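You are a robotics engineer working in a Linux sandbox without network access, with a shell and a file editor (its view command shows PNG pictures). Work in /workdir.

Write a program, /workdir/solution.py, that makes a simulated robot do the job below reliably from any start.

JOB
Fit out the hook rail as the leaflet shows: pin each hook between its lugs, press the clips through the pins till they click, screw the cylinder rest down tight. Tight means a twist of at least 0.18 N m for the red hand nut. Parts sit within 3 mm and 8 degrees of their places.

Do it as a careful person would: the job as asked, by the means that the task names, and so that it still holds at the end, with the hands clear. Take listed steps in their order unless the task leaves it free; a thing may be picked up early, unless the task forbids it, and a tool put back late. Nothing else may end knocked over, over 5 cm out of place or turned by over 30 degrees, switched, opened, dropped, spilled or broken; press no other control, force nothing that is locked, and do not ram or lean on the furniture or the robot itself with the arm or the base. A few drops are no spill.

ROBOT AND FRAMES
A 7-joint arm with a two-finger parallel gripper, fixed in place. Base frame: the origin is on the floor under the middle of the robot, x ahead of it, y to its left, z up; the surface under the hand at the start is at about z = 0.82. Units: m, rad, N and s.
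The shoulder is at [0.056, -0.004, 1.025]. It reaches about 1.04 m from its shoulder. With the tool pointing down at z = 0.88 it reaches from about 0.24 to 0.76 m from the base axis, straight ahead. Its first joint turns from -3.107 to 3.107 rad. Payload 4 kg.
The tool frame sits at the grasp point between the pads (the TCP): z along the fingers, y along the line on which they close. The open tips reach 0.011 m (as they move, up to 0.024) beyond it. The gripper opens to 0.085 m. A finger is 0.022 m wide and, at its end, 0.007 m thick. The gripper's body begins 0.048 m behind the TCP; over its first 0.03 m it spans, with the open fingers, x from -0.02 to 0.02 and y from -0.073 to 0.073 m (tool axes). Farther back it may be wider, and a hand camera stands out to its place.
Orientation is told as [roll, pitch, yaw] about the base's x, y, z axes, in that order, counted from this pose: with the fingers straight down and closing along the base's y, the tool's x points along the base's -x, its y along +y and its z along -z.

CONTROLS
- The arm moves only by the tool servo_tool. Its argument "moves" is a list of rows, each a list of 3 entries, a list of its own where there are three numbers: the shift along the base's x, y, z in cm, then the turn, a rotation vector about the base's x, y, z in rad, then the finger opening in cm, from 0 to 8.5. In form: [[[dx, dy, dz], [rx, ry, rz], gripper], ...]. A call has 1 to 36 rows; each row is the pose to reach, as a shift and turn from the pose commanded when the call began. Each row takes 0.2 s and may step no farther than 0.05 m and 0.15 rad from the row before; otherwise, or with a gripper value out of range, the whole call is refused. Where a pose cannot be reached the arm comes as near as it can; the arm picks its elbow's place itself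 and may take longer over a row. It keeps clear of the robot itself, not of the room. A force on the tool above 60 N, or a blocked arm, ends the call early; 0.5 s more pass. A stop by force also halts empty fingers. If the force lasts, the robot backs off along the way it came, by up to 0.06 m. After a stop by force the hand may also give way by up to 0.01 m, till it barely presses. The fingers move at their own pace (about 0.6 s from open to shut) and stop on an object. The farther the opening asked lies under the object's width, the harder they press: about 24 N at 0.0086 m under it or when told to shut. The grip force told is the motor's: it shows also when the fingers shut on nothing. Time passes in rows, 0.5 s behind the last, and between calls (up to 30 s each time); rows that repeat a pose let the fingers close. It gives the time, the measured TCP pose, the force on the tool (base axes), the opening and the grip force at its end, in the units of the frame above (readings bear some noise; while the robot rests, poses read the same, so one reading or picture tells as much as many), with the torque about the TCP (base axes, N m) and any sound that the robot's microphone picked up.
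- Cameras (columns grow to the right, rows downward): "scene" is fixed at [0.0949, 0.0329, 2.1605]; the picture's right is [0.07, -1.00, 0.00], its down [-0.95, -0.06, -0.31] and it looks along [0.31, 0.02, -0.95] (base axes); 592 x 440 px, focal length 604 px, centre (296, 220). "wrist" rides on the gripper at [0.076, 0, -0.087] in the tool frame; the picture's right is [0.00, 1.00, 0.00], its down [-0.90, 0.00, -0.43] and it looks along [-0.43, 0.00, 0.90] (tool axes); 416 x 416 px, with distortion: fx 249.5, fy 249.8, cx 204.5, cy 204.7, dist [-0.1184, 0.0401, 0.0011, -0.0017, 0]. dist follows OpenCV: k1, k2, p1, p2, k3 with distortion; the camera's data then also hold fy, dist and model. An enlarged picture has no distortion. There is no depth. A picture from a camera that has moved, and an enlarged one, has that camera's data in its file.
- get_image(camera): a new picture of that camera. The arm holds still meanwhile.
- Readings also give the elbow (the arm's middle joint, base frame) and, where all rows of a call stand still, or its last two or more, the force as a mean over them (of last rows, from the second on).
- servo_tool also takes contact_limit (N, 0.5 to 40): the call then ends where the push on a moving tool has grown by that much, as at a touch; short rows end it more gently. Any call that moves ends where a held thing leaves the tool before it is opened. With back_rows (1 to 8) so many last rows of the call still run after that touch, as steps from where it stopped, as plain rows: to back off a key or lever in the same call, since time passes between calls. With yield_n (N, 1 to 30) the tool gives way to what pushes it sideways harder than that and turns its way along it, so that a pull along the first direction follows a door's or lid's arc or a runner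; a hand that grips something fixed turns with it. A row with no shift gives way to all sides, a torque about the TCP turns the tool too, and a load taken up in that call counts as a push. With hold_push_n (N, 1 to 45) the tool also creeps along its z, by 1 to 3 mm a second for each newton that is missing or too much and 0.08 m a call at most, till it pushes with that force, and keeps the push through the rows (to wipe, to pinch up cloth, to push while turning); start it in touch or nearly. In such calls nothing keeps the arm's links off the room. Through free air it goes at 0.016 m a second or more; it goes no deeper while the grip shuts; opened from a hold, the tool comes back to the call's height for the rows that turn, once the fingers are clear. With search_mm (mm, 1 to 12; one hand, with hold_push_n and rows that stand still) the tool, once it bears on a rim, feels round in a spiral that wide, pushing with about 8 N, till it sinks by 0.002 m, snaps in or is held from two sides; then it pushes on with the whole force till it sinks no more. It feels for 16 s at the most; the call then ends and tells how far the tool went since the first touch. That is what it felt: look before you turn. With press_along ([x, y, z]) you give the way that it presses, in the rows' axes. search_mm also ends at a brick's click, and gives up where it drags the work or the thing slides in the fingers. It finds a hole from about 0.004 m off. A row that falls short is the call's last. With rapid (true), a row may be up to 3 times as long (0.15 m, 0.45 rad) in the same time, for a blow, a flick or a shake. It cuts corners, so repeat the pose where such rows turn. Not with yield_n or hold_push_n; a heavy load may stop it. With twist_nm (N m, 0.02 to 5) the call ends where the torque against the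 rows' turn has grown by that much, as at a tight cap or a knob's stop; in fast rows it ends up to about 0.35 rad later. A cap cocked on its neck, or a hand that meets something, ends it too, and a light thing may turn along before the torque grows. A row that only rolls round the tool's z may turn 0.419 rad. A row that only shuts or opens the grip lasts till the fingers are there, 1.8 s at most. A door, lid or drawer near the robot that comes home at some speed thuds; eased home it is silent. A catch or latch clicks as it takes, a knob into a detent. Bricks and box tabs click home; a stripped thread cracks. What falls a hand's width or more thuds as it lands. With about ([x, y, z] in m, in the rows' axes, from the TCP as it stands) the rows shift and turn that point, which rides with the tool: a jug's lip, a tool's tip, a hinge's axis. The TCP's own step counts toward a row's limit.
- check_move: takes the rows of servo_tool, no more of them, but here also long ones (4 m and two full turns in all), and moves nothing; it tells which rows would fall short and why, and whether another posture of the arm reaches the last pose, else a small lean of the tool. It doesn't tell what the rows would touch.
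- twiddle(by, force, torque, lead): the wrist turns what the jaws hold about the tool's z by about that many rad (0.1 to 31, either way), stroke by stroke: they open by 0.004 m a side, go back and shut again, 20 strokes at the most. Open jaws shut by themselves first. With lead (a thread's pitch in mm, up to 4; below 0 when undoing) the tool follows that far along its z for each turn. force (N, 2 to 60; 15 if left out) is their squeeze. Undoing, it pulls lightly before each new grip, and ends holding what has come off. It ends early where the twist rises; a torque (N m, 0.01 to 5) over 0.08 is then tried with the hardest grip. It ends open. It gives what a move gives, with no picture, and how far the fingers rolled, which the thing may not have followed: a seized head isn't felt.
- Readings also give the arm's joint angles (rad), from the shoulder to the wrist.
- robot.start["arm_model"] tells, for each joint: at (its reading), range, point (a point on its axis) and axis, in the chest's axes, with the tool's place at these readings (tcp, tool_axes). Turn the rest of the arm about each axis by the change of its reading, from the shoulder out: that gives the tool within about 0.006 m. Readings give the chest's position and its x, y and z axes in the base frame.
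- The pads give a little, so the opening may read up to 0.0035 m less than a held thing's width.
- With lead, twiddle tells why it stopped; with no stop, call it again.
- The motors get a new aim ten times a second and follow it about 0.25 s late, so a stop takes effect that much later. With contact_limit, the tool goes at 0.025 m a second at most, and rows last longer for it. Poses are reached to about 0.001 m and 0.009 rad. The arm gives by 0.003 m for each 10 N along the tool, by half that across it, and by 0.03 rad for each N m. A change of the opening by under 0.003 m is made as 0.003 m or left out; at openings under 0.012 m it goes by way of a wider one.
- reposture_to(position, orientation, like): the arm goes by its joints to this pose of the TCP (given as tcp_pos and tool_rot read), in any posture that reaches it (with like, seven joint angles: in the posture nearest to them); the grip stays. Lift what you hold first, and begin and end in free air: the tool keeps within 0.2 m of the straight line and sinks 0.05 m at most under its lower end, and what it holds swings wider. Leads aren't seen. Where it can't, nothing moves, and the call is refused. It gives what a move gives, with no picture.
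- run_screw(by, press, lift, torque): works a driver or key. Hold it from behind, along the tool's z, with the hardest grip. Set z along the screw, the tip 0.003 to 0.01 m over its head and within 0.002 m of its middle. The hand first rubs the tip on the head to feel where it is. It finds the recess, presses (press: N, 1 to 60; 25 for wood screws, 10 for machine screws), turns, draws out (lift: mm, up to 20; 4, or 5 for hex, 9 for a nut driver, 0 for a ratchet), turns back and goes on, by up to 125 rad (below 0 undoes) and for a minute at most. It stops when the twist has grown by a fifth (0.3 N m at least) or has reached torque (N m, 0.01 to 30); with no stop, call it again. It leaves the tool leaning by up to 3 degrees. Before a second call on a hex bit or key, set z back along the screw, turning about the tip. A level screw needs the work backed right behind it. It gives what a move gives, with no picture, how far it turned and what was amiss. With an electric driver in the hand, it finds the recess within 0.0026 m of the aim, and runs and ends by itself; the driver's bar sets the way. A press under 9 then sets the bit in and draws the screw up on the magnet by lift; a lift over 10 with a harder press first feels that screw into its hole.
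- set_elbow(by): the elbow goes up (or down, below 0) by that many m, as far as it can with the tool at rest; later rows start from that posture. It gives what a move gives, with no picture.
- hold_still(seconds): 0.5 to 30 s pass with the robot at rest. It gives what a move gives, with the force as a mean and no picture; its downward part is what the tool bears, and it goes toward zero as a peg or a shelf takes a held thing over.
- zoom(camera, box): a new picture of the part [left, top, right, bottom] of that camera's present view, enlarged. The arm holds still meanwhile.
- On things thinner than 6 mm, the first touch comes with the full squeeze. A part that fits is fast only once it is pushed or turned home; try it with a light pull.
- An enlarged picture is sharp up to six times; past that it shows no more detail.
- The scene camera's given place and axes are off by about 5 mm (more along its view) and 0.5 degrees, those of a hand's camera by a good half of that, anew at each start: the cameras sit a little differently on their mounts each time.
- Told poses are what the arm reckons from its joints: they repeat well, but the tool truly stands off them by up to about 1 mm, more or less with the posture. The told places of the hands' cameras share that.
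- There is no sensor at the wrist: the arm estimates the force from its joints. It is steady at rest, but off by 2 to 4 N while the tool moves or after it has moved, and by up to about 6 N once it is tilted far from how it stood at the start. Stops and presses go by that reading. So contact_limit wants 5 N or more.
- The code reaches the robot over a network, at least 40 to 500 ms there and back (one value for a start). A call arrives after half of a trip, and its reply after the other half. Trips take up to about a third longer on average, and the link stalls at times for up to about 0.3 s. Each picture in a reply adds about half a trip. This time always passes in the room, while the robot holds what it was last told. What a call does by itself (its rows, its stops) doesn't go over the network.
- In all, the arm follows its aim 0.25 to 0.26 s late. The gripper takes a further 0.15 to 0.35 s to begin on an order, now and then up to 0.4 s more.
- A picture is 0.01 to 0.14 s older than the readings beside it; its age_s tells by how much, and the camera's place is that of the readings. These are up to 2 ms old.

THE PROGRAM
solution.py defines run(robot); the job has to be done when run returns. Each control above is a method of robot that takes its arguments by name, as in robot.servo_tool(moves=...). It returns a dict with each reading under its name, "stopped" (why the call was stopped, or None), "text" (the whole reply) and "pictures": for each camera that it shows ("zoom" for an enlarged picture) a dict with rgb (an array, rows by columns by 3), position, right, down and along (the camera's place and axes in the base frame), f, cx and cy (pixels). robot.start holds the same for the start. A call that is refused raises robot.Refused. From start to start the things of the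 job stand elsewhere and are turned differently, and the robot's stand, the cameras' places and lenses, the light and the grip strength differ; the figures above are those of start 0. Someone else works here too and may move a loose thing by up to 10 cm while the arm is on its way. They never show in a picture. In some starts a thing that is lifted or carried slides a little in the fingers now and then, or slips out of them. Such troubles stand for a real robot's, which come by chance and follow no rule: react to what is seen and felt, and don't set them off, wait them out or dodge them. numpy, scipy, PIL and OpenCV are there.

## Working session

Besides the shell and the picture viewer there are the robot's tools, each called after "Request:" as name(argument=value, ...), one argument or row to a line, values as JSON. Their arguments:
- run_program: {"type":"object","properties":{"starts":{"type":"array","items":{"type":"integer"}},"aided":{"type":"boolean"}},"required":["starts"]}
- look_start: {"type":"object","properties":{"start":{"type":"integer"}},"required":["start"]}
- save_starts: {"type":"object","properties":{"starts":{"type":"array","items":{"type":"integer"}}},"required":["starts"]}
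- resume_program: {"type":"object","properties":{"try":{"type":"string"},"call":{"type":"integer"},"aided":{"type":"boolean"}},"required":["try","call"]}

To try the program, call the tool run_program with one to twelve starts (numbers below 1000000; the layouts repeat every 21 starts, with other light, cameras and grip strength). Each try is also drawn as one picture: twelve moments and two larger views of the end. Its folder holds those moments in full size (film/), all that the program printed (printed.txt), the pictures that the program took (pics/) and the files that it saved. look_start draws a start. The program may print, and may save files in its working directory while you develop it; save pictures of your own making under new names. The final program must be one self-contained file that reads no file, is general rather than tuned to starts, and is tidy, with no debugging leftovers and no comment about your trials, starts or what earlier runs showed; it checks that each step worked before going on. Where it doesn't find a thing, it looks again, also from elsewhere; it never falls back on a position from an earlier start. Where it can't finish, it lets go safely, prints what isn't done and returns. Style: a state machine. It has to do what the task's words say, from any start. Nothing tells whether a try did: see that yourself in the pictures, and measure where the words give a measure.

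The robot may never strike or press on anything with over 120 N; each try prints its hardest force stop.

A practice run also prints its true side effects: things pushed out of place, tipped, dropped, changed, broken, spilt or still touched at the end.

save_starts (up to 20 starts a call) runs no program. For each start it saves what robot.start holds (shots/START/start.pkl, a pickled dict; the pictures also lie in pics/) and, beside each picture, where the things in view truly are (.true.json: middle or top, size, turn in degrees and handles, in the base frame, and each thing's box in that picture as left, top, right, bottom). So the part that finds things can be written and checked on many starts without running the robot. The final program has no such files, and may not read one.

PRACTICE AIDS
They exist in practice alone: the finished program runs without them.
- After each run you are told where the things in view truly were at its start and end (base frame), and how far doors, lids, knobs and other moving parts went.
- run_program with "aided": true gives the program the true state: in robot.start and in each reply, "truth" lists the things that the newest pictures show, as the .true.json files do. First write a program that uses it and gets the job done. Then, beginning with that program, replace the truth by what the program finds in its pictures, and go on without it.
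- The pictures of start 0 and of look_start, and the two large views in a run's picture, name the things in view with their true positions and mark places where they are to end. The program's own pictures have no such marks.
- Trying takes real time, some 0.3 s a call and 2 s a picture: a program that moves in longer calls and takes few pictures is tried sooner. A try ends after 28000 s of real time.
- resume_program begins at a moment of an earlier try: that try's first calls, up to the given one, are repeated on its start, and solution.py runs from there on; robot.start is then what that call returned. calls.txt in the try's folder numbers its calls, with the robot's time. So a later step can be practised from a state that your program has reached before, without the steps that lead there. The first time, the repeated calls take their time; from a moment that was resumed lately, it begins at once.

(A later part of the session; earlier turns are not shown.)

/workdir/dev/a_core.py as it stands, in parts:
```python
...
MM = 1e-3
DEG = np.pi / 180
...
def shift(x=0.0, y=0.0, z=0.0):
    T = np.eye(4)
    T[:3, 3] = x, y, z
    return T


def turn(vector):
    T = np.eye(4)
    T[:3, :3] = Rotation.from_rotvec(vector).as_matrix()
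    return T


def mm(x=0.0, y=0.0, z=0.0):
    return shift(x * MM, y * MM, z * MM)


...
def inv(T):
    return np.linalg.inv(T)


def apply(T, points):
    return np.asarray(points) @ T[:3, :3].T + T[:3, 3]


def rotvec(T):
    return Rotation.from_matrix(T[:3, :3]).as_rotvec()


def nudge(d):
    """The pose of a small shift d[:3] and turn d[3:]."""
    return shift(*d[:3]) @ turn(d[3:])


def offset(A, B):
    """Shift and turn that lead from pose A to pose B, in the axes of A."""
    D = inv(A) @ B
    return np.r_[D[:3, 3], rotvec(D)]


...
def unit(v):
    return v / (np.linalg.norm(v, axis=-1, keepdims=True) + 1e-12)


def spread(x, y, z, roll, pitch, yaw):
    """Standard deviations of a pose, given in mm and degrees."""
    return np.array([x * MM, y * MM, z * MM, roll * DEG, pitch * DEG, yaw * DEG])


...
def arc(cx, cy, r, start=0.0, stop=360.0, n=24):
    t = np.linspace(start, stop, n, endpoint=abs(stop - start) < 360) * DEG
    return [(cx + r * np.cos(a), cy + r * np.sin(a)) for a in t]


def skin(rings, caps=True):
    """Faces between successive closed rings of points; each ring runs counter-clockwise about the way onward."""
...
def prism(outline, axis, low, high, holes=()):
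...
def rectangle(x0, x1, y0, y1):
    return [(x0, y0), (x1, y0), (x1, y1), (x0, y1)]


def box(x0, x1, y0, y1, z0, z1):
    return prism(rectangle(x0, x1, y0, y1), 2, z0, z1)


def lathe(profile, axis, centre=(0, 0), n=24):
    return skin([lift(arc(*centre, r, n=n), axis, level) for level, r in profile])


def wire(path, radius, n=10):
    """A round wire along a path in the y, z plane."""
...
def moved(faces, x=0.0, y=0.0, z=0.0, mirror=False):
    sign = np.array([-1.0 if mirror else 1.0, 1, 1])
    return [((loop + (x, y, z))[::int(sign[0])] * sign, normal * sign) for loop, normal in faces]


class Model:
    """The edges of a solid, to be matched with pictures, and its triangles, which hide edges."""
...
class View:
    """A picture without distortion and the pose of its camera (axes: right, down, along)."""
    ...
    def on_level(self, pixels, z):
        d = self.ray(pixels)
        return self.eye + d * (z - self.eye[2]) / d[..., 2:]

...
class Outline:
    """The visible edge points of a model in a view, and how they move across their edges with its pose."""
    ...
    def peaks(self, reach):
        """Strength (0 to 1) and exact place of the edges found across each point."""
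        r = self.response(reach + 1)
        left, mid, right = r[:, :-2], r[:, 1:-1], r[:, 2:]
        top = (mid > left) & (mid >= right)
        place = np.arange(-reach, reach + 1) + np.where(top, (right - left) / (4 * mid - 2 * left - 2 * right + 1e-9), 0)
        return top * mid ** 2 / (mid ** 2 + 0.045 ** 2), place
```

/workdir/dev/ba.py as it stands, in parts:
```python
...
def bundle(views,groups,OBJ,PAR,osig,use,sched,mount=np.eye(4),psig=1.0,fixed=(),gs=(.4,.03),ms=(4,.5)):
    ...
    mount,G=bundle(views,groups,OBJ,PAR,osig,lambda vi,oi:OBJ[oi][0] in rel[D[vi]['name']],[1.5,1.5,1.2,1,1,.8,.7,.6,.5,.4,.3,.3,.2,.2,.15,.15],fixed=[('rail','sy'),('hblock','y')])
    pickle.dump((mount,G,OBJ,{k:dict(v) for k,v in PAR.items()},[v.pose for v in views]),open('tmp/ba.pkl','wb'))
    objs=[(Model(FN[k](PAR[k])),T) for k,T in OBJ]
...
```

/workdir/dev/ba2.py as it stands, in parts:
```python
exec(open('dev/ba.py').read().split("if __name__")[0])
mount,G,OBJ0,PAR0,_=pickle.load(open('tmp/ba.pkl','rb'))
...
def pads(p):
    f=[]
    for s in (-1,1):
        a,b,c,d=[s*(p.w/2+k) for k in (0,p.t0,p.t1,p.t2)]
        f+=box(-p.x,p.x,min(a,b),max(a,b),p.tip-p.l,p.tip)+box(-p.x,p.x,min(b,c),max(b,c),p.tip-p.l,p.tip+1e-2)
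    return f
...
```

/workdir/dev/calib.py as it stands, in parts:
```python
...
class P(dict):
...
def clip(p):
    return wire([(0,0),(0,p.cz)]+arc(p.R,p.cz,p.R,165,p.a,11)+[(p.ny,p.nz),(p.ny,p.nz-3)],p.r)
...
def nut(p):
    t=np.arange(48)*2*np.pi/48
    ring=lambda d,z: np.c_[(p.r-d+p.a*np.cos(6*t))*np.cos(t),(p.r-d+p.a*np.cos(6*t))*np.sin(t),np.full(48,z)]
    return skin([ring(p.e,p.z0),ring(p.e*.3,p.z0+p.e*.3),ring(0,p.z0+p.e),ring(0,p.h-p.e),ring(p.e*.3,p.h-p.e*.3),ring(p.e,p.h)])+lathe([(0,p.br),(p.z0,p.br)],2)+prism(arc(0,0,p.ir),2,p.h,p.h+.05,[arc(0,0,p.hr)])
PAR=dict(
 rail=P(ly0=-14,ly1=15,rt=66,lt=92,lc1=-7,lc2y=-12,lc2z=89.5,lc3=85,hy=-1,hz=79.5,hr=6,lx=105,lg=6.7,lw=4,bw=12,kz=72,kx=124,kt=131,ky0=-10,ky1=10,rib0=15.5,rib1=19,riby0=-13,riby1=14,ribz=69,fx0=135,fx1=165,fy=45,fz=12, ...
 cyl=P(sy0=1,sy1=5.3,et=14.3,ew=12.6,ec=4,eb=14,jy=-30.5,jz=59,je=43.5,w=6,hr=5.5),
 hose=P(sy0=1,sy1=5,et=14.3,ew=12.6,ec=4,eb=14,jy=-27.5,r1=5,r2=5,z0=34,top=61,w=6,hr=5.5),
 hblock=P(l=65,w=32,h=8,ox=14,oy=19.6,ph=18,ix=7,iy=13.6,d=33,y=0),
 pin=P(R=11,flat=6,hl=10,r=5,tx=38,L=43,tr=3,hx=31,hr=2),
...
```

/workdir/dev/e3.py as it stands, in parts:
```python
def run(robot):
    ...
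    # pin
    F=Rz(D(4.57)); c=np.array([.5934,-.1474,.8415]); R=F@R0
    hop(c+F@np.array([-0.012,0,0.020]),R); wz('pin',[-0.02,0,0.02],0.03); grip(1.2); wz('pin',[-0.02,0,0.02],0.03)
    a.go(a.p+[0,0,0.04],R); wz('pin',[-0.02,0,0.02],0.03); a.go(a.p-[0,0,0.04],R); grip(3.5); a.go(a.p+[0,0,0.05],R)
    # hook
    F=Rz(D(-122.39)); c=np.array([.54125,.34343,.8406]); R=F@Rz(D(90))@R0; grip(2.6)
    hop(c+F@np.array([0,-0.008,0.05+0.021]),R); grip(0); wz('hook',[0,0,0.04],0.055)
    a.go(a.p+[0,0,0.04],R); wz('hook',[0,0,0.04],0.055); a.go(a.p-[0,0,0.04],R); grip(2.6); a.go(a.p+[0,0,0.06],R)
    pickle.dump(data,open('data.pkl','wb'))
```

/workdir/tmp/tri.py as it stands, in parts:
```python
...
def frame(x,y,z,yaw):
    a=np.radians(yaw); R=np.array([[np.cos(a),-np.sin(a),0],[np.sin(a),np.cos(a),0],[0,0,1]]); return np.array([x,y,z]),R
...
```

```bash
cd /workdir; sed -i '1s/split("if __name__")/split("\\nif __name__")/' dev/ba2.py; python3 dev/ba2.py
```

```text
[ 78.48  -1.55 -88.41] [0.8  0.64 0.22] [ 90.19   0.19 -25.29]
[[-0.   -0.9  -0.43]
 [ 1.   -0.    0.  ]
 [-0.   -0.43  0.9 ]]
[[ 11.     5.67 -12.79]
 [ 11.    -5.6  -12.71]
 [ 11.     5.66  20.77]
 [ 11.    -5.64  20.87]]
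[[ 11.    16.69 -12.83]
 [ 11.    10.45 -12.79]
 [ 11.    16.77  20.88]
 [ 11.     9.8   20.94]]
[[11.   47.81  7.56]
 [11.   40.    7.63]]
[[ 0.   11.35 56.14]
 [ 0.    9.36 17.24]
 [ 0.    6.76 10.92]
 [ 0.    0.06  8.62]
 [ 0.   -6.45 11.02]
 [ 0.   -9.21 16.99]
 [ 0.   -7.76 23.68]
 [ 0.   -0.69 29.09]
 [ 0.    7.12 36.17]
 [ 0.    4.7  41.53]
 [ 0.    4.41 45.19]
 [ 0.    6.21 49.29]
 [ 0.    3.56 55.89]]
85.2 0.12 {'w': 85.29, 't0': 1.44, 't1': 6.63, 't2': 14.0, 'x': 10.82, 'tip': 11.33, 'l': 37.08}
65.3 0.16 {'w': 65.26, 't0': 1.45, 't1': 6.6, 't2': 14.0, 'x': 10.86, 'tip': 17.88, 'l': 36.97}
45.2 0.14 {'w': 45.25, 't0': 1.49, 't1': 6.61, 't2': 14.0, 'x': 10.84, 'tip': 21.98, 'l': 37.26}
30.0 0.13 {'w': 30.24, 't0': 1.49, 't1': 6.59, 't2': 14.0, 'x': 10.89, 'tip': 22.78, 'l': 36.09}
20.0 0.15 {'w': 20.2, 't0': 1.55, 't1': 6.65, 't2': 14.0, 'x': 10.7, 'tip': 21.53, 'l': 34.48}
12.0 0.14 {'w': 12.17, 't0': 1.52, 't1': 6.58, 't2': 14.0, 'x': 10.9, 'tip': 21.36, 'l': 33.77}
4.4 0.13 {'w': 4.34, 't0': 1.51, 't1': 6.56, 't2': 14.0, 'x': 10.91, 'tip': 21.26, 'l': 33.78}
0.0 0.19 {'w': 0.0, 't0': 0.82, 't1': 5.69, 't2': 14.0, 'x': 10.84, 'tip': 21.11, 'l': 33.83}
```

```bash
cd /workdir; cat > tmp/t.py <<'E'
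exec(open('dev/a_core.py').read())
import pickle
np.set_printoptions(precision=2,suppress=True,linewidth=170)
R0=np.diag([-1.,1,-1])
def tool(p,r):
    T=shift(*p); T[:3,:3]=Rotation.from_euler('xyz',r).as_matrix()@R0; return T
for f in ('tmp/d1.pkl','tmp/d0.pkl'):
  D=pickle.load(open(f,'rb'))
  for i,d in list(enumerate(D))[::3]:
    if d['name']=='grip': continue
    C=inv(tool(d['tcp'],d['rot']))@View(d['pic']).told
    print(i,d['name'],C[:3,3]*1000,Rotation.from_matrix(C[:3,:3]).as_euler('ZYX',degrees=True),end=' | ')
print()
for s in range(0,20,3):
    d=pickle.load(open(f'shots/{s}/start.pkl','rb'))
    C=inv(tool(d['tcp_pos'],d['tool_rot']))@View(d['pictures']['wrist']).told
    print(s,C[:3,3]*1000,Rotation.from_matrix(C[:3,:3]).as_euler('ZYX',degrees=True))
E
python3 tmp/t.py
```

```text
0 fing [ 77.16   0.65 -86.15] [ 89.98   0.09 -25.53] | 3 fing [ 77.16   0.65 -86.15] [ 89.98   0.09 -25.53] | 6 fing [ 77.16   0.65 -86.15] [ 89.98   0.09 -25.53] | 15 clip [ 75.89  -0.59 -85.75] [ 89.99   0.02 -25.44] | 18 clip [ 76.54  -0.62 -85.8 ] [ 89.99   0.01 -25.4 ] | 21 pin [ 75.86  -0.55 -86.05] [ 90.04  -0.08 -25.51] | 24 hook [ 75.4   -0.1  -85.95] [ 90.05  -0.04 -25.51] | 0 lugL [ 76.52   0.65 -85.49] [ 89.93   0.07 -25.6 ] | 3 lugL [ 75.25  -0.73 -86.37] [ 90.02  -0.1  -25.47] | 6 lugL [ 76.18  -0.49 -86.14] [ 90.     0.03 -25.3 ] | 9 lugL [ 76.98  -1.01 -86.16] [ 90.05  -0.01 -25.34] | 12 stud [ 77.12   0.73 -85.79] [ 90.01  -0.03 -25.51] | 15 stud [ 75.82   0.45 -85.98] [ 89.98  -0.04 -25.49] | 18 lugR [ 76.54   0.21 -85.09] [ 89.94   0.1  -25.64] | 21 lugR [ 76.06  -0.68 -85.9 ] [ 89.96   0.02 -25.42] | 24 lugR [ 76.08   0.82 -86.53] [ 90.    -0.01 -25.36] | 27 pin [ 76.72  -0.07 -85.89] [ 89.96   0.07 -25.49] | 30 pin [ 75.96  -0.57 -85.48] [ 90.02  -0.12 -25.55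] | 33 pin [ 75.78   0.91 -85.87] [ 90.02   0.06 -25.45] | 36 pin [ 75.92  -1.12 -87.13] [ 90.    -0.14 -25.26] | 39 clip [ 76.53  -0.91 -85.36] [ 89.97   0.12 -25.24] | 42 hook [ 76.2    0.52 -85.36] [ 89.97  -0.04 -25.7 ] | 45 hook [ 76.4   -1.13 -86.22] [ 90.01  -0.14 -25.43] | 48 hook [ 77.03  -0.96 -85.88] [ 89.92   0.   -25.48] | 51 hook [ 75.54   0.08 -85.43] [ 89.99  -0.08 -25.52] | 54 hook [ 75.28  -0.14 -86.05] [ 89.95   0.01 -25.33] | 57 hook [ 77.47  -0.53 -85.94] [ 89.98   0.07 -25.43] | 60 hook [ 76.37  -1.01 -85.81] [ 90.01  -0.   -25.46] | 63 rest [ 75.67   0.13 -86.34] [ 89.95   0.12 -25.56] | 66 nut [ 76.61   0.48 -86.05] [ 90.01   0.07 -25.46] | 
0 [ 75.3  -0.3 -86.2] [ 90.02  -0.07 -25.49]
3 [ 77.1   0.4 -86.2] [ 89.97   0.05 -25.49]
6 [ 76.1    0.65 -86.1 ] [ 90.03  -0.08 -25.52]
9 [ 77.1    0.22 -86.1 ] [ 89.96  -0.01 -25.52]
12 [ 76.1   0.6 -86. ] [ 90.04  -0.   -25.47]
15 [ 76.     0.45 -86.3 ] [ 90.07  -0.03 -25.52]
18 [ 76.3  -0.5 -86.1] [ 89.93  -0.06 -25.42]
```

```bash
cd /workdir; cat > dev/ba3.py <<'E'
exec(open('dev/ba.py').read().split("\nif __name__")[0])
mount,G,OBJ0,PAR0,poses=pickle.load(open('tmp/ba.pkl','rb'))
D=pickle.load(open('tmp/d0.pkl','rb'))
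R0=np.diag([-1.,1,-1])
def tool(d):
    T=shift(*d['tcp']); T[:3,:3]=Rotation.from_euler('xyz',d['rot']).as_matrix()@R0; return T
sel=[i for i,d in enumerate(D) if d['name'] in('lugL','lugR','stud','hook')]
keys=[(D[i]['name'],D[i]['az'],D[i]['el']) for i in sel]; uk=list(dict.fromkeys(keys)); groups=[uk.index(k) for k in keys]
rel=dict(lugL=['rail'],lugR=['rail'],stud=['rail'],hook=['cyl','hose','hblock'])
OBJ=[[k,T.copy()] for k,T in OBJ0[:4]]; PAR={k:P(v) for k,v in PAR0.items()}
views=[View(D[i]['pic']) for i in sel]
m,G=bundle(views,groups,OBJ,PAR,[spread(3,3,3,.3,.3,2)]*4,lambda vi,oi:OBJ[oi][0] in rel[D[sel[vi]]['name']],[.8,.6,.5,.4,.3,.3,.2,.2,.15,.15],mount=mount,fixed=['rail','cyl','hose','hblock'],gs=(1.5,.1))
for k in uk:
    j=keys.index(k); d=D[sel[j]]; v=views[j]
    e=(v.pose[:3,3]-(v.told@m)[:3,3])*1000; C=inv(tool(d))@v.told
    print(k,'cam resid',e,'told cam - tcp-derived',(v.told[:3,3]-apply(tool(d),np.array([76.2,0,-86])*MM))*1000)
E
python3 dev/ba3.py
```

```text
0.15 {'rail': (np.float64(0.61), np.float64(0.45)), 'cyl': (np.float64(0.71), np.float64(0.27)), 'hose': (np.float64(0.7), np.float64(0.27)), 'hblock': (np.float64(0.58), np.float64(0.34))}
mount [-1.7  -1.02 -2.74  0.21  0.08  0.19] fs -4.663461952893266e-08 group std [0.15 0.21 0.26 0.03 0.03 0.05]
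rail [625.87  84.3  819.64] [  0.03  -0.07 -90.  ]
cyl [541.36 343.42 840.49] [   0.05   -0.09 -122.32]
hose [576.53 399.17 840.38] [  -0.12   -0.15 -122.17]
hblock [558.95 371.34 819.96] [   0.18   -0.04 -122.3 ]
('lugL', 180, 90) cam resid [ 0.06 -0.12 -0.46] told cam - tcp-derived [ 0.54 -0.65 -0.26]
('lugL', 0, 55) cam resid [-0.11 -0.11 -0.13] told cam - tcp-derived [ 0.93 -0.73  0.23]
('lugL', 0, 20) cam resid [-0.18 -0.25 -0.2 ] told cam - tcp-derived [ 0.77 -0.6   0.1 ]
('lugL', 70, 35) cam resid [ 0.09 -0.31 -0.24] told cam - tcp-derived [ 0.45 -0.2   0.14]
('lugL', 90, 30) cam resid [0.16 0.13 0.14] told cam - tcp-derived [ 1.01 -0.76 -0.43]
('lugL', 180, 65) cam resid [-0.25 -0.26 -0.01] told cam - tcp-derived [ 0.5  -0.48 -2.04]
('stud', 180, 90) cam resid [-0.06 -0.11  0.2 ] told cam - tcp-derived [ 0.9  -0.73  0.3 ]
('stud', 0, 55) cam resid [-0.3   0.27  0.41] told cam - tcp-derived [ 0.74 -0.6  -0.65]
('stud', 0, 20) cam resid [ 0.41 -0.03 -0.1 ] told cam - tcp-derived [ 0.21 -0.13 -0.17]
('stud', -60, 35) cam resid [ 0.03 -0.11 -0.16] told cam - tcp-derived [ 0.57 -0.09  0.14]
('stud', 60, 35) cam resid [ 0.15  0.16 -0.25] told cam - tcp-derived [ 0.18 -0.84  0.12]
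('lugR', 180, 90) cam resid [0.08 0.32 0.02] told cam - tcp-derived [ 0.66 -0.21 -0.71]
('lugR', 0, 55) cam resid [0.05 0.18 0.39] told cam - tcp-derived [ 0.67 -0.06 -0.12]
('lugR', 0, 20) cam resid [-0.15 -0.02  0.37] told cam - tcp-derived [ 0.17 -0.68  0.  ]
('lugR', -90, 35) cam resid [ 0.15  0.31 -0.19] told cam - tcp-derived [0.72 0.   0.24]
('lugR', 70, 35) cam resid [-0.1  -0.01  0.25] told cam - tcp-derived [ 0.29 -0.63 -0.39]
('hook', 238, 90) cam resid [ 0.18  0.14 -0.5 ] told cam - tcp-derived [ 0.61 -0.09 -0.85]
('hook', 58, 45) cam resid [-0.    0.06  0.22] told cam - tcp-derived [ 0.83 -0.91 -0.04]
('hook', 58, 15) cam resid [ 0.03 -0.18  0.55] told cam - tcp-derived [ 0.54 -0.95 -0.55]
('hook', -32, 45) cam resid [-0.23  0.13 -0.01] told cam - tcp-derived [ 0.7  -0.35 -0.3 ]
('hook', -32, 15) cam resid [-0.08 -0.04 -0.24] told cam - tcp-derived [ 0.46 -0.55  0.28]
('hook', 148, 60) cam resid [ 0.06  0.03 -0.01] told cam - tcp-derived [ 1.36 -0.12 -0.23]
('hook', 15, 30) cam resid [-0.05 -0.1   0.07] told cam - tcp-derived [ 0.1  -1.09 -0.35]
```

```bash
cd /workdir
cat >> dev/a_core.py <<'E'


def covariance(sigma, frame=np.eye(4)):
    """The covariance of a pose whose errors are independent about a frame that rides with it."""
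    A = np.kron(np.eye(2), frame[:3, :3])
    A[:3, 3:] = np.cross(frame[:3, 3], frame[:3, :3].T).T
    return (A * sigma ** 2) @ A.T


class Fit:
    """The pose near a guess at which a model's edges best match the pictures.

    quality is the share of its visible edges that the pictures bear out, and count their number.
    """

    def __init__(self, views, model, guess, prior, others=(), starts=100, rounds=3, mounted=False):
        prior = covariance(prior) if prior.ndim == 1 else prior
        self.pose, self.covariance, self.quality, self.count = guess, prior, 0.0, 0
        self.information = np.linalg.inv(prior)
        random = np.random.default_rng(0)
        for k in range(rounds):
            outlines = [Outline(v, model, self.pose, others) for v in views]
            outlines = [o for o in outlines if len(o) > 3]
            if not outlines:
                self.quality, self.count = 0.0, 0
                return
            root = np.linalg.cholesky(prior) / 3.5 ** k
            steps = random.normal(size=(max(starts >> 2 * k, 1), 6)) @ root.T
            steps[0] = 0
            self.pose = self.pose @ nudge(self.descend(outlines, root, steps, offset(self.pose, guess)))

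    def descend(self, outlines, root, steps, mean):
        """Runs many trial steps downhill on the edges found, and returns the best."""
        J = np.vstack([o.jacobian for o in outlines])
        width = np.linalg.norm(J @ root, axis=1)
        reach = int(min(2.5 * np.percentile(width, 90), 110)) + 5
        strength, place = (np.vstack(a) for a in zip(*(o.peaks(reach) for o in outlines)))
        best = np.argsort(-strength, axis=1)[:, :3 + reach // 8]
        strength, place = (np.take_along_axis(a, best, 1).astype(np.float32) for a in (strength, place))
        pairs = (J[:, :, None] * J[:, None]).reshape(-1, 36)
        for share in (0.45, 0.35, 0.25, 0.17, 0.1, 0.05, 0.02, 0, 0):
            blur = np.maximum(width * share, 1.1).astype(np.float32)
            miss = place - (steps @ J.T).astype(np.float32)[..., None]
            weight = strength * np.exp(-0.5 * (miss / blur[:, None]) ** 2)
            match = weight.max(2)
            miss = (weight ** 2 * miss).sum(2) / ((weight ** 2).sum(2) + 1e-12)
            weight = match / (4 * blur ** 2)
            H = (weight @ pairs).reshape(-1, 6, 6) + self.information
            pull = (weight * miss) @ J + (mean - steps) @ self.information
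            steps = steps + np.linalg.solve(H, pull[..., None])[..., 0]
        k = np.argmax(match.sum(1) / 4 - 0.5 * ((steps - mean) @ self.information * (steps - mean)).sum(1))
        self.quality, self.count, self.covariance = float(match[k].mean()), len(J), np.linalg.inv(H[k])
        return steps[k]
E
sed -i 's/, starts=100, rounds=3, mounted=False):/, starts=100, rounds=3):/' dev/a_core.py
cat > dev/b_models.py <<'E'


# ---------------------------------------------------------------- the kit and the hand (mm)
# Rail: origin on the table under the stud, x to the right, y to the back. Hooks: origin in the eye, x along
# its hole, open toward -y. Pin: origin under the head, x toward the tip, the flat toward -z. Clip: origin at
# the straight leg's end, the wavy leg toward +y. Rest and nut: origin at the foot of the hole.

TABLE = 0.82
RAIL_TOP, PIN_LEVEL, STUD_TOP = 66.0, 79.0, 82.9
LUG_CENTRE, LUG_GAP, LUG_OUTER = 104.9, 6.95, 11.05
PIN_LENGTH, HEAD_LENGTH, HEAD_RADIUS, HEAD_FLAT, SHANK_RADIUS, CROSS_HOLE = 43.0, 10.0, 11.0, 5.7, 4.9, 31.5
REST_THICKNESS, NUT_HEIGHT = 3.9, 20.0


class Shape:
    """A model to find in pictures, and boxes (x0, x1, y0, y1, z0, z1, optionally a pose) to keep clear of."""

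    def __init__(self, faces, boxes, plain=()):
        self.model = Model(faces, plain)
        limits = np.array([b[:6] for b in boxes], float).reshape(-1, 3, 2) * MM
        self.halves = np.abs(limits[..., 1] - limits[..., 0]) / 2
        self.boxes = np.array([(b[6] if len(b) > 6 else np.eye(4)) @ shift(*c) for b, c in zip(boxes, limits.mean(2))])


def both_sides(boxes):
    return [*boxes, *((-b[1], -b[0], *b[2:]) for b in boxes)]


def rail_shape():
    top, c, gap, outer = RAIL_TOP, LUG_CENTRE, LUG_GAP, LUG_OUTER
    plate = [(-14.45, top), (16.55, top), (16.55, 91), (-6.1, 91), (-11.45, 88.6), (-14.45, 83.1)]
    hole = [arc(0, PIN_LEVEL, 5.55)]
    blocks = [(c - gap, c + gap, 13.55, 16.55, top, 90.99), (15.85, 19.55, -13.75, 13.75, top, 69.05),
              (135.9, 167.6, -49.7, 49.7, 0, 11.5), (135.8, 165.2, 16.2, 28.75, 11.5, 57.5),
              (135.8, 165.2, -28.75, -16.2, 11.5, 57.5)]
    half = prism(plate, 0, c - outer, c - gap, hole) + prism(plate, 0, c + gap, c + outer, hole)
    half += prism([(top, c + outer), (71.45, c + outer), (71.45, 124), (top, 131)], 1, -11, 11)
    half += [f for b in blocks for f in box(*b)]
    shelf = (-19.9, 19.9, -35.7, -16.35, 62.9, 65.65)
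    tube = (arc(13.75, 63.05, 2.95, 0, 90, 4) + arc(-13.75, 63.05, 2.95, 90, 180, 4)
            + arc(-13.75, 37.05, 2.95, 180, 270, 4) + arc(13.75, 37.05, 2.95, 270, 360, 4))
    faces = (half + moved(half, mirror=True) + prism(tube, 0, -168.9, 168.9) + box(*shelf)
             + lathe([(top, 4.03), (STUD_TOP - 1.4, 4.03), (STUD_TOP, 2.9)], 2))
    blocks += [(c - outer, c - gap, -14.5, 16.6, top, 91), (c + gap, c + outer, -14.5, 16.6, top, 91),
               (c + outer, 124, -11, 11, top, 71.5), (124, 128, -11, 11, top, 70),
               (136, 167, -17, 17, 0, 35), (147, 156, -44, 44, 11, 15)]
    return Shape(faces, both_sides(blocks) + [shelf, (-170, 170, -16.7, 16.7, 34, top), (-4, 4, -4, 4, top, STUD_TOP)])


def hook_shape(stem, strap, boxes):
    eye = [(stem + 4, 13), (9, 13), (13, 9), (13, -13), (-13, -13), (-13, 9), (-9, 13), (stem, 13)]
    return Shape(prism(eye + strap, 0, -6, 6, [arc(0, 0, 5.5)]), [(-6, 6, *b) for b in [(-13, 13, -13, 13), *boxes]])


def pin_shape():
    cut = np.degrees(np.arcsin(HEAD_FLAT / HEAD_RADIUS))
    faces = prism(arc(0, 0, HEAD_RADIUS, -cut, 180 + cut, 22), 0, -HEAD_LENGTH, 0)
    faces += lathe([(0, SHANK_RADIUS), (37.5, SHANK_RADIUS), (PIN_LENGTH, 2.8)], 0)
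    ring = np.array(arc(CROSS_HOLE, 0, 2.0, n=12))
    mouth = np.c_[ring, np.sqrt(SHANK_RADIUS ** 2 - ring[:, 1] ** 2) + 0.05]
    faces += skin([mouth - (0, 0, 0.02), mouth]) + skin([mouth * (1, 1, -1), (mouth - (0, 0, 0.02)) * (1, 1, -1)])
    return Shape(faces, [(-HEAD_LENGTH, 0, -10.5, 10.5, -HEAD_FLAT, 10), (0, PIN_LENGTH, -4.5, 4.5, -4.5, 4.5)])


CLIP_PATH = [(0, 0.4), (0, 38), *arc(9.35, 38, 9.35, 165, -45, 11), (10.6, 26.3), (3.3, 19.8), (6.0, 14.6), (6.4, 10.9),
             (4.8, 6.8), (7.8, 0.4)]


def rest_shape():
    plate = [(-15, -32.4), (15, -32.4), (15, 11), (11, 15), (-11, 15), (-15, 11)]
    band = arc(0, -182.4, 150, 66.3, 113.7, 17) + arc(0, -182.4, 147, 113.7, 66.3, 17)
    pieces = [(-12.6, 12.6, 146.6, 150, 0, 16, mm(y=-182.4) @ turn(Z * a * DEG)) for a in (-19, -9.5, 0, 9.5, 19)]
    return Shape(prism(plate, 2, 0, REST_THICKNESS, [arc(0, 0, 4.2)]) + prism(band, 2, 0, 15.9),
                 [(-15, 15, -32.4, 15, 0, REST_THICKNESS), *pieces])


def nut_shape():
    t = np.arange(48) * np.pi / 24
    lobes = 14.15 + np.cos(6 * t)
    rings = [np.c_[(lobes - d) * np.cos(t), (lobes - d) * np.sin(t), np.full(48, z)]
             for d, z in [(1.7, 8.2), (0.5, 8.7), (0, 9.9), (0, 18.3), (0.5, 19.5), (1.7, NUT_HEIGHT)]]
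    faces = skin(rings) + lathe([(0, 8.3), (8.2, 8.3)], 2)
    faces += prism(arc(0, 0, 5.4), 2, NUT_HEIGHT, NUT_HEIGHT + 0.05, [arc(0, 0, 4.25)])
    return Shape(faces, [(-8, 8, -8, 8, 0, 8), *((-8, 8, -13.3, 13.3, 8, NUT_HEIGHT, turn(Z * a * DEG)) for a in (0, 60, 120))])


POCKETS = {"cylinder hook": 33.0, "hose hook": -33.0}
CRADLES, SLOTS = (-55.0, 0.0), (-28.0, 28.0)


def hook_block_shape():
    base = (-64.85, 64.85, -31.9, 31.9, 0, 7)
    faces, boxes = box(*base), [base]
    for x in POCKETS.values():
        faces += moved(prism(rectangle(-14.8, 14.8, -20, 20), 2, 7, 17.1, [rectangle(-7.3, 7.3, -14.3, 14.3)]), x)
        boxes += [(x - 14.8, x + 14.8, -20, 20, 7, 17.1)]
    return Shape(faces, boxes)


def pin_block_shape():
    base = (-84.8, 84.8, -54.8, 54.8, 0, 7.3)
    faces, boxes = box(*base), [base]
    fork = [(7.3, -11.85), (23.8, -11.85), (23.8, -5.55), (16.5, -5.55), (16.5, 5.55), (23.8, 5.55), (23.8, 11.85), (7.3, 11.85)]
    for x in CRADLES:
        boxes += [(x - 11.6, x + 11.6, -30.2, -21.3, 7.3, 15.9)]
        faces += box(*boxes[-1])
        for y in (-12.6, 13.2):
            faces += moved(prism(fork, 1, y - 2.9, y + 2.9), x)
            boxes += [(x - 11.9, x + 11.9, y - 2.9, y + 2.9, 7.3, 23.8)]
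    for y in SLOTS:
        faces += moved(prism(rectangle(-9.9, 9.9, -11.6, 11.6), 2, 7.3, 24.5, [rectangle(-1.95, 1.95, -5.6, 5.6)]), 55, y - 5.5)
        boxes += [(45, 65, y - 17.1, y + 6.1, 7.3, 24.5)]
    return Shape(faces, boxes)


RAIL = rail_shape()
LEAFLET_LEAN = 54 * DEG
LEAFLET = Shape([(apply(turn(X * LEAFLET_LEAN), loop), apply(turn(X * LEAFLET_LEAN), normal))
                 for loop, normal in box(-210, 210, 0, 325, -3, 0)], [(-210, 210, 0, 325, -40, 0, turn(X * LEAFLET_LEAN))])
CYLINDER_HOOK = hook_shape(1, arc(-14.9, 59.9, 15.9 + 0, 0, 180, 9)[:0] + arc(-12.95, 59.9, 13.95, 0, 180, 9) + [(-26.9, 44), (-30.9, 44)]
                           + arc(-12.95, 59.9, 17.95, 180, 0, 9), [(1, 5, 13, 60), (-31, -27, 44, 60), (-31, 5, 60, 78)])
HOSE_HOOK = hook_shape(2, arc(-4, 29.85, 6, 0, 90, 4) + arc(-18, 45.9, 10.05, 270, 180, 4) + [(-28.05, 61.85), (-24, 61.85)]
                       + arc(-18, 45.9, 6, 180, 270, 4) + arc(-4, 29.85, 10, 90, 0, 4),
                       [(2, 6, 13, 36), (-26, 4, 35, 41), (-28, -24, 40, 62)])
PIN = pin_shape()
CLIP = Shape(wire(CLIP_PATH, 1.17), [(-1.2, 1.2, -1.2, 9, -0.5, 26), (-1.2, 1.2, -1.2, 19.9, 26, 48.5)])
REST, NUT = rest_shape(), nut_shape()
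HOOK_BLOCK, PIN_BLOCK = hook_block_shape(), pin_block_shape()

CAMERA = mm(76.2, 0, -86.0) @ turn(Z * 90 * DEG) @ turn(X * -25.5 * DEG)


def reach_of_tips(opening):
    """How far the finger tips stand beyond the TCP at an opening (both in mm)."""
    return np.sqrt(57.15 ** 2 - (opening / 2 - 4.9) ** 2) - 35.7


def pad_model(opening):
    w, tip = opening / 2, reach_of_tips(opening)
    layers = [(w, w + 1.5, tip), (w + 1.5, w + 6.6, tip + 0.01)]
    return Model([f for a, b, z in layers for y in ((a, b), (-b, -a)) for f in box(-10.9, 10.9, *y, tip - 33.7, z)])


@lru_cache(maxsize=None)
def hand_shape(opening, pads=True):
    """The hand in the tool frame at an opening in mm."""
    w, tip = opening / 2, reach_of_tips(opening)
    finger = [(-8, 8, w + 6.6, w + 13.7, tip - 37, tip - 3), (-19.5, 19.5, min(w, 6 + w / 2), w + 15, -80, tip - 36),
              (-14, 14, w + 6, w + 35, tip - 60, tip - 35), (-14, 14, 20, 73, -95, tip - 58)]
    finger += [(-11, 11, w, w + 6.6, tip - 34, tip)] if pads else []
    boxes = finger + [(*b[:2], -b[3], -b[2], *b[4:]) for b in finger] + [(-20, 20, -40, 40, -78, -50)]
    behind = [(-38, 38, -42, 42, -135, -76), (38, 104, -16, 16, -125, -74), (-59, -38, -20, 20, -135, -78),
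              (-42, 88, -48, 48, -200, -126), (-50, 50, -50, 50, -330, -200)]
    return Shape([f for b in boxes for f in box(*b)], boxes + behind)
E
sed -i 's/arc(-14.9, 59.9, 15.9 + 0, 0, 180, 9)\[:0\] + //' dev/b_models.py
sed -i '1i from functools import lru_cache\n' dev/a_core.py
cat > dev/c_arm.py <<'E'


# ---------------------------------------------------------------- the arm

DOWN = np.diag([-1.0, 1.0, -1.0, 1.0])


class Trouble(Exception):
    """A step did not work; the state machine looks again and retries."""


class Kinematics:
    def __init__(self, start, tool):
        model, chest = start["arm_model"], np.array(start["chest position"])
        self.at, self.limits = np.array(model["at"]), np.array(model["range"])
        self.axes, self.points = unit(np.array(model["axis"])), np.array(model["point"]) + chest
        self.tool, self.shoulder = tool, self.points[0]

    def forward(self, q):
        T, axes, points = np.eye(4), [], []
        turns = Rotation.from_rotvec(self.axes * (q - self.at)[:, None]).as_matrix()
        for axis, point, R in zip(self.axes, self.points, turns):
            axes.append(T[:3, :3] @ axis)
            points.append(T[:3, :3] @ point + T[:3, 3])
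            T[:3, 3] += T[:3, :3] @ (point - R @ point)
            T[:3, :3] = T[:3, :3] @ R
        T = T @ self.tool
        return T, np.vstack([np.cross(axes, T[:3, 3] - np.array(points)).T, np.transpose(axes)])

    def bearing(self, point):
        return np.arctan2(point[1] - self.shoulder[1], point[0] - self.shoulder[0])

    def solve(self, goal, q=None, margin=0.08):
        """Joint angles for a tool pose, near q or else with the elbow up; None if there are none."""
        if q is None:
            bearing = self.bearing(goal[:3, 3])
            q = np.array([-bearing * self.sense, 0.6, 0, 1.3, 0, 1.2, 0])
            twist = rotvec(inv(self.forward(q)[0]) @ goal)[2]
            q[6] = -twist
        low, high = self.limits[:, 0] + margin, self.limits[:, 1] - margin
        for _ in range(40):
            q = np.clip(q, low, high)
            T, J = self.forward(q)
            error = np.r_[goal[:3, 3] - T[:3, 3], rotvec(goal @ inv(T))]
            if np.abs(error).max() < 1e-3:
                return q
            free = np.ones(7)
            for _ in range(3):
                A = J * free
                step = A.T @ np.linalg.solve(A @ A.T + 1e-4 * np.eye(6), error)
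                stuck = ((q >= high) & (step > 0)) | ((q <= low) & (step < 0))
                if not stuck.any():
                    break
                free[stuck] = 0
            q = q + step * min(1, 0.35 / (np.abs(step).max() + 1e-9))
        return None


def between(A, B, step=0.045, turn_step=0.14, extra_turn=0.0):
    """Poses from A (left out) to B; the turn about the vertical is the short one, plus extra_turn."""
    q = Rotation.from_matrix(B[:3, :3] @ A[:3, :3].T).as_quat(canonical=True)
    spin = 2 * np.arctan2(q[2], q[3]) + extra_turn
    lean = rotvec(turn(-Z * spin) @ B @ inv(A))
    way = B[:3, 3] - A[:3, 3]
    n = int(np.ceil(max(np.linalg.norm(way) / step, np.hypot(spin, np.linalg.norm(lean)) / turn_step, 1e-6)))
    poses = []
    for t in np.arange(1, n + 1) / n:
        poses.append(turn(Z * spin * t) @ turn(lean * t) @ A)
        poses[-1][:3, 3] = A[:3, 3] + way * t
    return poses


class Arm:
    """Moves and pictures. Tool poses are kept in the frame of the wrist camera's readings."""

    def __init__(self, robot):
        self.robot, self.reading = robot, robot.start
        self.bias, self.mount = np.zeros(3), np.eye(4)
        self.order = 85.0
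        self.sounds = []
        self.kinematics = Kinematics(robot.start, self.pose)
        self.kinematics.sense = -np.sign(self.kinematics.axes[0, 2])

    @property
    def pose(self):
        T = shift(*(self.reading["tcp_pos"] + self.bias))
        T[:3, :3] = Rotation.from_euler("xyz", self.reading["tool_rot"]).as_matrix()
        return T @ DOWN

    @property
    def opening(self):
        return self.reading["opening"] / MM

    @property
    def force(self):
        return np.array(self.reading.get("mean force", self.reading["force"]))

    @property
    def joints(self):
        return np.array(self.reading["joint angles"])

    def call(self, name, **arguments):
        self.reading = getattr(self.robot, name)(**arguments)
        return self.reading["stopped"]

    def rows(self, poses):
        now = self.pose
        return [[((T[:3, 3] - now[:3, 3]) * 100).tolist(), rotvec(T @ inv(now)).tolist(), self.order / 10] for T in poses]

    def follow(self, poses, **options):
        """Runs along the poses; returns why the arm stopped early, if it did."""
        poses = list(poses)
        while poses:
            turned = np.cumsum([np.linalg.norm(rotvec(a @ inv(b))) for a, b in zip(poses, [self.pose] + poses)])
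            n = min(34, max(1, int((turned < 2.8).sum())))
            batch, poses = poses[:n], poses[n:]
            stopped = self.call("servo_tool", moves=self.rows(between(self.pose, batch[0])[:-1][:2] + batch), **options)
            if stopped:
                return stopped
        return None

    def move(self, goal, step=0.045, exact=False, **options):
        """A straight move that has to arrive."""
        stopped = self.follow(between(self.pose, goal, step), **options)
        for _ in range(3 if exact else 0):
            error = offset(self.pose, goal)
            if stopped or (np.abs(error) < spread(0.12, 0.12, 0.12, 0.15, 0.15, 0.15)).all():
                break
            stopped = self.follow([goal])
        error = offset(self.pose, goal)
        if stopped or np.linalg.norm(error[:3]) > 6 * MM or np.linalg.norm(error[3:]) > 3 * DEG:
            raise Trouble(f"the arm did not get there ({stopped or 'out of reach'})")

    def grip(self, opening):
        self.order = float(np.clip(opening, 0, 85))
        self.call("servo_tool", moves=[[[0, 0, 0], [0, 0, 0], self.order / 10]] * 4)

    def view(self, point=None, half=None, direction=None, angle=None):
        """An enlarged wrist picture of a point with `half` metres around it."""
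        camera = self.pose @ CAMERA @ self.mount
        q = apply(inv(camera), point)
        lens = self.robot.start["pictures"]["wrist"]
        size = np.array(lens["rgb"].shape[1::-1])
        slope = q[:2] / max(q[2], 0.02)
        k1, k2 = lens.get("dist", (0, 0))[:2]
        r2 = min(slope @ slope, 1.0)
        centre = slope * (1 + k1 * r2 + k2 * r2 ** 2) * lens["f"] + (lens["cx"], lens["cy"])
        reach = np.clip(half / max(q[2], 0.02) * lens["f"], size.min() / 12, size.min() / 2 - 0.1)
        centre = np.clip(centre, reach + 0.05, size - reach - 0.05)
        reply = self.robot.zoom(camera="wrist", box=np.r_[centre - reach, centre + reach].tolist())
        view = View(reply["pictures"]["zoom"], self.mount)
        view.tool = view.told @ inv(CAMERA)
        view.opening = self.opening
        view.occluders = [(hand_shape(round(self.opening)).model, view.tool)]
        self.bias = view.tool[:3, 3] - self.reading["tcp_pos"]
        return view
E
cat > dev/mk.sh <<'E'
#!/bin/sh
cd /workdir; cat dev/a_core.py dev/b_models.py dev/c_arm.py $(ls dev/d_find.py dev/e_job.py 2>/dev/null) "$@" > solution.py; python3 -c "import ast;ast.parse(open('solution.py').read())"
E
chmod +x dev/mk.sh; dev/mk.sh; cat > tmp/t.py <<'E'
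import time; t0=time.time()
exec(open('solution.py').read()); print(time.time()-t0)
import pickle
np.set_printoptions(precision=2,suppress=True,linewidth=170)
class R: start=pickle.load(open('shots/1/start.pkl','rb'))
a=Arm(R); K=a.kinematics
print(K.forward(a.joints)[0][:3,3], K.bearing(a.pose[:3,3]), a.joints, K.sense)
for q1 in (0,0.5): print(K.forward(np.array([q1,.6,0,1.3,0,1.2,0]))[0][:3])
print(K.forward(np.array([0,.6,0,1.3,0,1.2,0.5]))[0][:3])
print(CAMERA)
E
python3 tmp/t.py
```

```text
0.8532195091247559
[0.12 0.36 1.18] 1.4081015206705196 [ 1.46  0.12  0.07  1.29 -0.01  1.74  1.75] -1.0
[[ 1.   -0.    0.04  0.61]
 [-0.   -1.   -0.    0.  ]
 [ 0.04  0.   -1.    0.96]]
[[ 0.88  0.48  0.04  0.54]
 [ 0.48 -0.88  0.02  0.26]
 [ 0.04  0.   -1.    0.96]]
[[ 0.88  0.48  0.04  0.61]
 [ 0.48 -0.88 -0.    0.  ]
 [ 0.04  0.02 -1.    0.96]]
[[ 0.   -0.9  -0.43  0.08]
 [ 1.    0.    0.    0.  ]
 [ 0.   -0.43  0.9  -0.09]
 [ 0.    0.    0.    1.  ]]
```

```bash
cd /workdir; python3 - <<'E'
s=open('dev/c_arm.py').read()
s=s.replace("""            bearing = self.bearing(goal[:3, 3])
            q = np.array([-bearing * self.sense, 0.6, 0, 1.3, 0, 1.2, 0])
            twist = rotvec(inv(self.forward(q)[0]) @ goal)[2]
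            q[6] = -twist
""","""            q = np.array([self.bearing(goal[:3, 3]), 0.6, 0, 1.3, 0, 1.2, 0])
            q[6] = -rotvec(inv(self.forward(q)[0]) @ goal)[2]
""").replace("        self.kinematics.sense = -np.sign(self.kinematics.axes[0, 2])\n","")
s=s.replace("def view(self, point=None, half=None, direction=None, angle=None):","def view(self, point, half):")
s=s.replace("class Arm:",'''def looking_at(point, side, lean, distance, aside=0.0):
    """The tool pose from which the camera sees a point from a distance.

    side is the compass direction from the tool to its camera, lean the angle of the sight line from straight
    down toward the fingers' side, aside the angle by which the point lies off the picture's middle, away from them.
    """
    T = turn(Z * (side + np.pi)) @ turn(Y * (25.5 * DEG - lean - aside)) @ DOWN
    sight = apply(turn(Z * (side + np.pi)) @ turn(-Y * lean), -Z)
    return shift(*(point - distance * sight - apply(T, CAMERA[:3, 3]))) @ T


class Arm:''')
s+='''
    def reposture(self, goal, q):
        angles = Rotation.from_matrix((goal @ DOWN)[:3, :3]).as_euler("xyz")
        try:
            self.call("reposture_to", position=(goal[:3, 3] - self.bias).tolist(), orientation=angles.tolist(), like=q.tolist())
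        except self.robot.Refused:
            return False
        return True

    def calibrate(self):
        """Finds how the camera sits on its mount, from the finger pads."""
        prior = covariance(spread(3, 3, 3, 0.4, 0.4, 0.4), CAMERA)
        for opening in (85, 30):
            self.grip(opening)
            tip = reach_of_tips(self.opening)
            views = [self.view(apply(self.pose, np.array([2, side * (opening / 2 + 3), tip - 14]) * MM), 24 * MM) for side in (-1, 1)]
            for view in views:
                view.occluders = []
            fit = Fit(views, pad_model(self.opening), views[0].tool, prior, starts=300)
            print('calib',self.opening,fit.quality,fit.count)
            if fit.quality < 0.35:
                return False
            self.mount, prior = inv(CAMERA) @ inv(fit.pose) @ views[0].pose, fit.covariance * 4
            print((CAMERA@self.mount)[:3,3]*1000,Rotation.from_matrix((CAMERA@self.mount)[:3,:3]).as_euler('ZYX',degrees=True), np.sqrt(np.diag(fit.covariance))/spread(1,1,1,1,1,1))
        return True
'''
open('dev/c_arm.py','w').write(s)
E
cat > dev/x1.py <<'E'

def run(robot):
    import pickle
    np.set_printoptions(precision=2,suppress=True,linewidth=170)
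    a=Arm(robot); K=a.kinematics; sc=View(robot.start['pictures']['scene']); aim=sc.on_level(sc.size/2,TABLE); b0=K.bearing(aim); out=[]
    for k,db in enumerate((0,-30,30)):
        b=b0+db*DEG; P=np.array([K.shoulder[0]+0.54*np.cos(b),0.54*np.sin(b),TABLE]); T=looking_at(P,b,0,0.5)
        if k==0:
            a.move(shift(z=1.2-a.pose[2,3])@a.pose); assert a.reposture(T,K.solve(T)); assert a.calibrate(); a.grip(85)
        else: a.move(T)
        out.append(a.view(P,1))
        for r in (0.45,0.72):
            out.append(a.view(np.array([K.shoulder[0]+r*np.cos(b),r*np.sin(b),TABLE]),0.2))
    pickle.dump(dict(views=[{k:x for k,x in v.__dict__.items() if k not in('tone','occluders')} for v in out],mount=a.mount,truth=robot.start['truth']),open('data.pkl','wb'))
E
dev/mk.sh dev/x1.py
```

```text
(no output)
```

Request:
run_program(
  starts=[0],
  aided=true,
)

```text
start 0: the program ran to its end; ended at 33 s after 20 calls; force stops 0; side effects: none; picture: runs/008_start0/film.png
truly, at the start (base frame, m): cylinder hook middle [0.533, 0.349, 0.873], turned -122.0 degrees; clevis pin middle [0.609, -0.145, 0.845], turned 5.0 degrees; hose hook middle [0.569, 0.404, 0.865], turned -122.0 degrees; clevis pin middle [0.614, -0.2, 0.845], turned 5.0 degrees; cylinder rest middle [0.454, 0.074, 0.828], turned 58.0 degrees; hitch clip middle [0.605, -0.256, 0.852], turned -85.0 degrees; hitch clip middle [0.661, -0.251, 0.852], turned -85.0 degrees; red hand nut middle [0.466, -0.159, 0.83], turned -23.0 degrees; pin block middle [0.618, -0.199, 0.832], turned -85.0 degrees; leaflet middle [0.816, -0.02, 0.953], turned -84.0 degrees
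truly, at the end (base frame, m): cylinder hook middle [0.533, 0.349, 0.873], turned -122.0 degrees; clevis pin middle [0.609, -0.145, 0.845], turned 5.0 degrees; hose hook middle [0.569, 0.404, 0.865], turned -122.0 degrees; clevis pin middle [0.614, -0.2, 0.845], turned 5.0 degrees; cylinder rest middle [0.454, 0.074, 0.828], turned 58.0 degrees; red hand nut middle [0.466, -0.159, 0.83], turned -23.0 degrees; hook block middle [0.558, 0.372, 0.829], turned -122.0 degrees
calib 85.2 0.7752405405044556 1062
[ 78.56  -1.67 -89.12] [ 90.19   0.19 -25.33] [0.03 0.02 0.02 0.06 0.09 0.06]
calib 29.6 0.6294123530387878 1132
[ 78.95  -1.64 -88.55] [ 90.17   0.14 -25.71] [0.03 0.01 0.05 0.05 0.12 0.05]
```

```bash
cd /workdir; python3 - <<'E'
s=open('dev/c_arm.py').read()
i=s.index("    def calibrate")
s=s[:i]+'''    def calibrate(self):
        """Finds how the camera sits on its mount, from the pads of the open fingers."""
        self.grip(85)
        views = [self.view(apply(self.pose, np.array([2, side * 45.5, -6]) * MM), 24 * MM) for side in (-1, 1)]
        for view in views:
            view.occluders = []
        fit = Fit(views, OPEN_PADS, views[0].tool, covariance(spread(3, 3, 3, 0.4, 0.4, 0.4), CAMERA), starts=300)
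        print('calib',self.opening,fit.quality,offset(np.eye(4),inv(CAMERA) @ inv(fit.pose) @ views[0].pose)/spread(1,1,1,1,1,1))
        if fit.quality < 0.4:
            return False
        self.mount = inv(CAMERA) @ inv(fit.pose) @ views[0].pose
        return True
'''
open('dev/c_arm.py','w').write(s)
s=open('dev/b_models.py').read()
i=s.index("def pad_model"); j=s.index("@lru_cache")
s=s[:i]+'''OPEN_PADS = Model([f for a, b, tip in [(42.63, 44.1, 8.1), (44.1, 49.25, 8.11)] for y in ((a, b), (-b, -a))
                   for f in box(-10.9, 10.9, *y, -25.6, tip)])


'''+s[j:]
open('dev/b_models.py','w').write(s)
E
dev/mk.sh dev/x1.py
```

```text
(no output)
```

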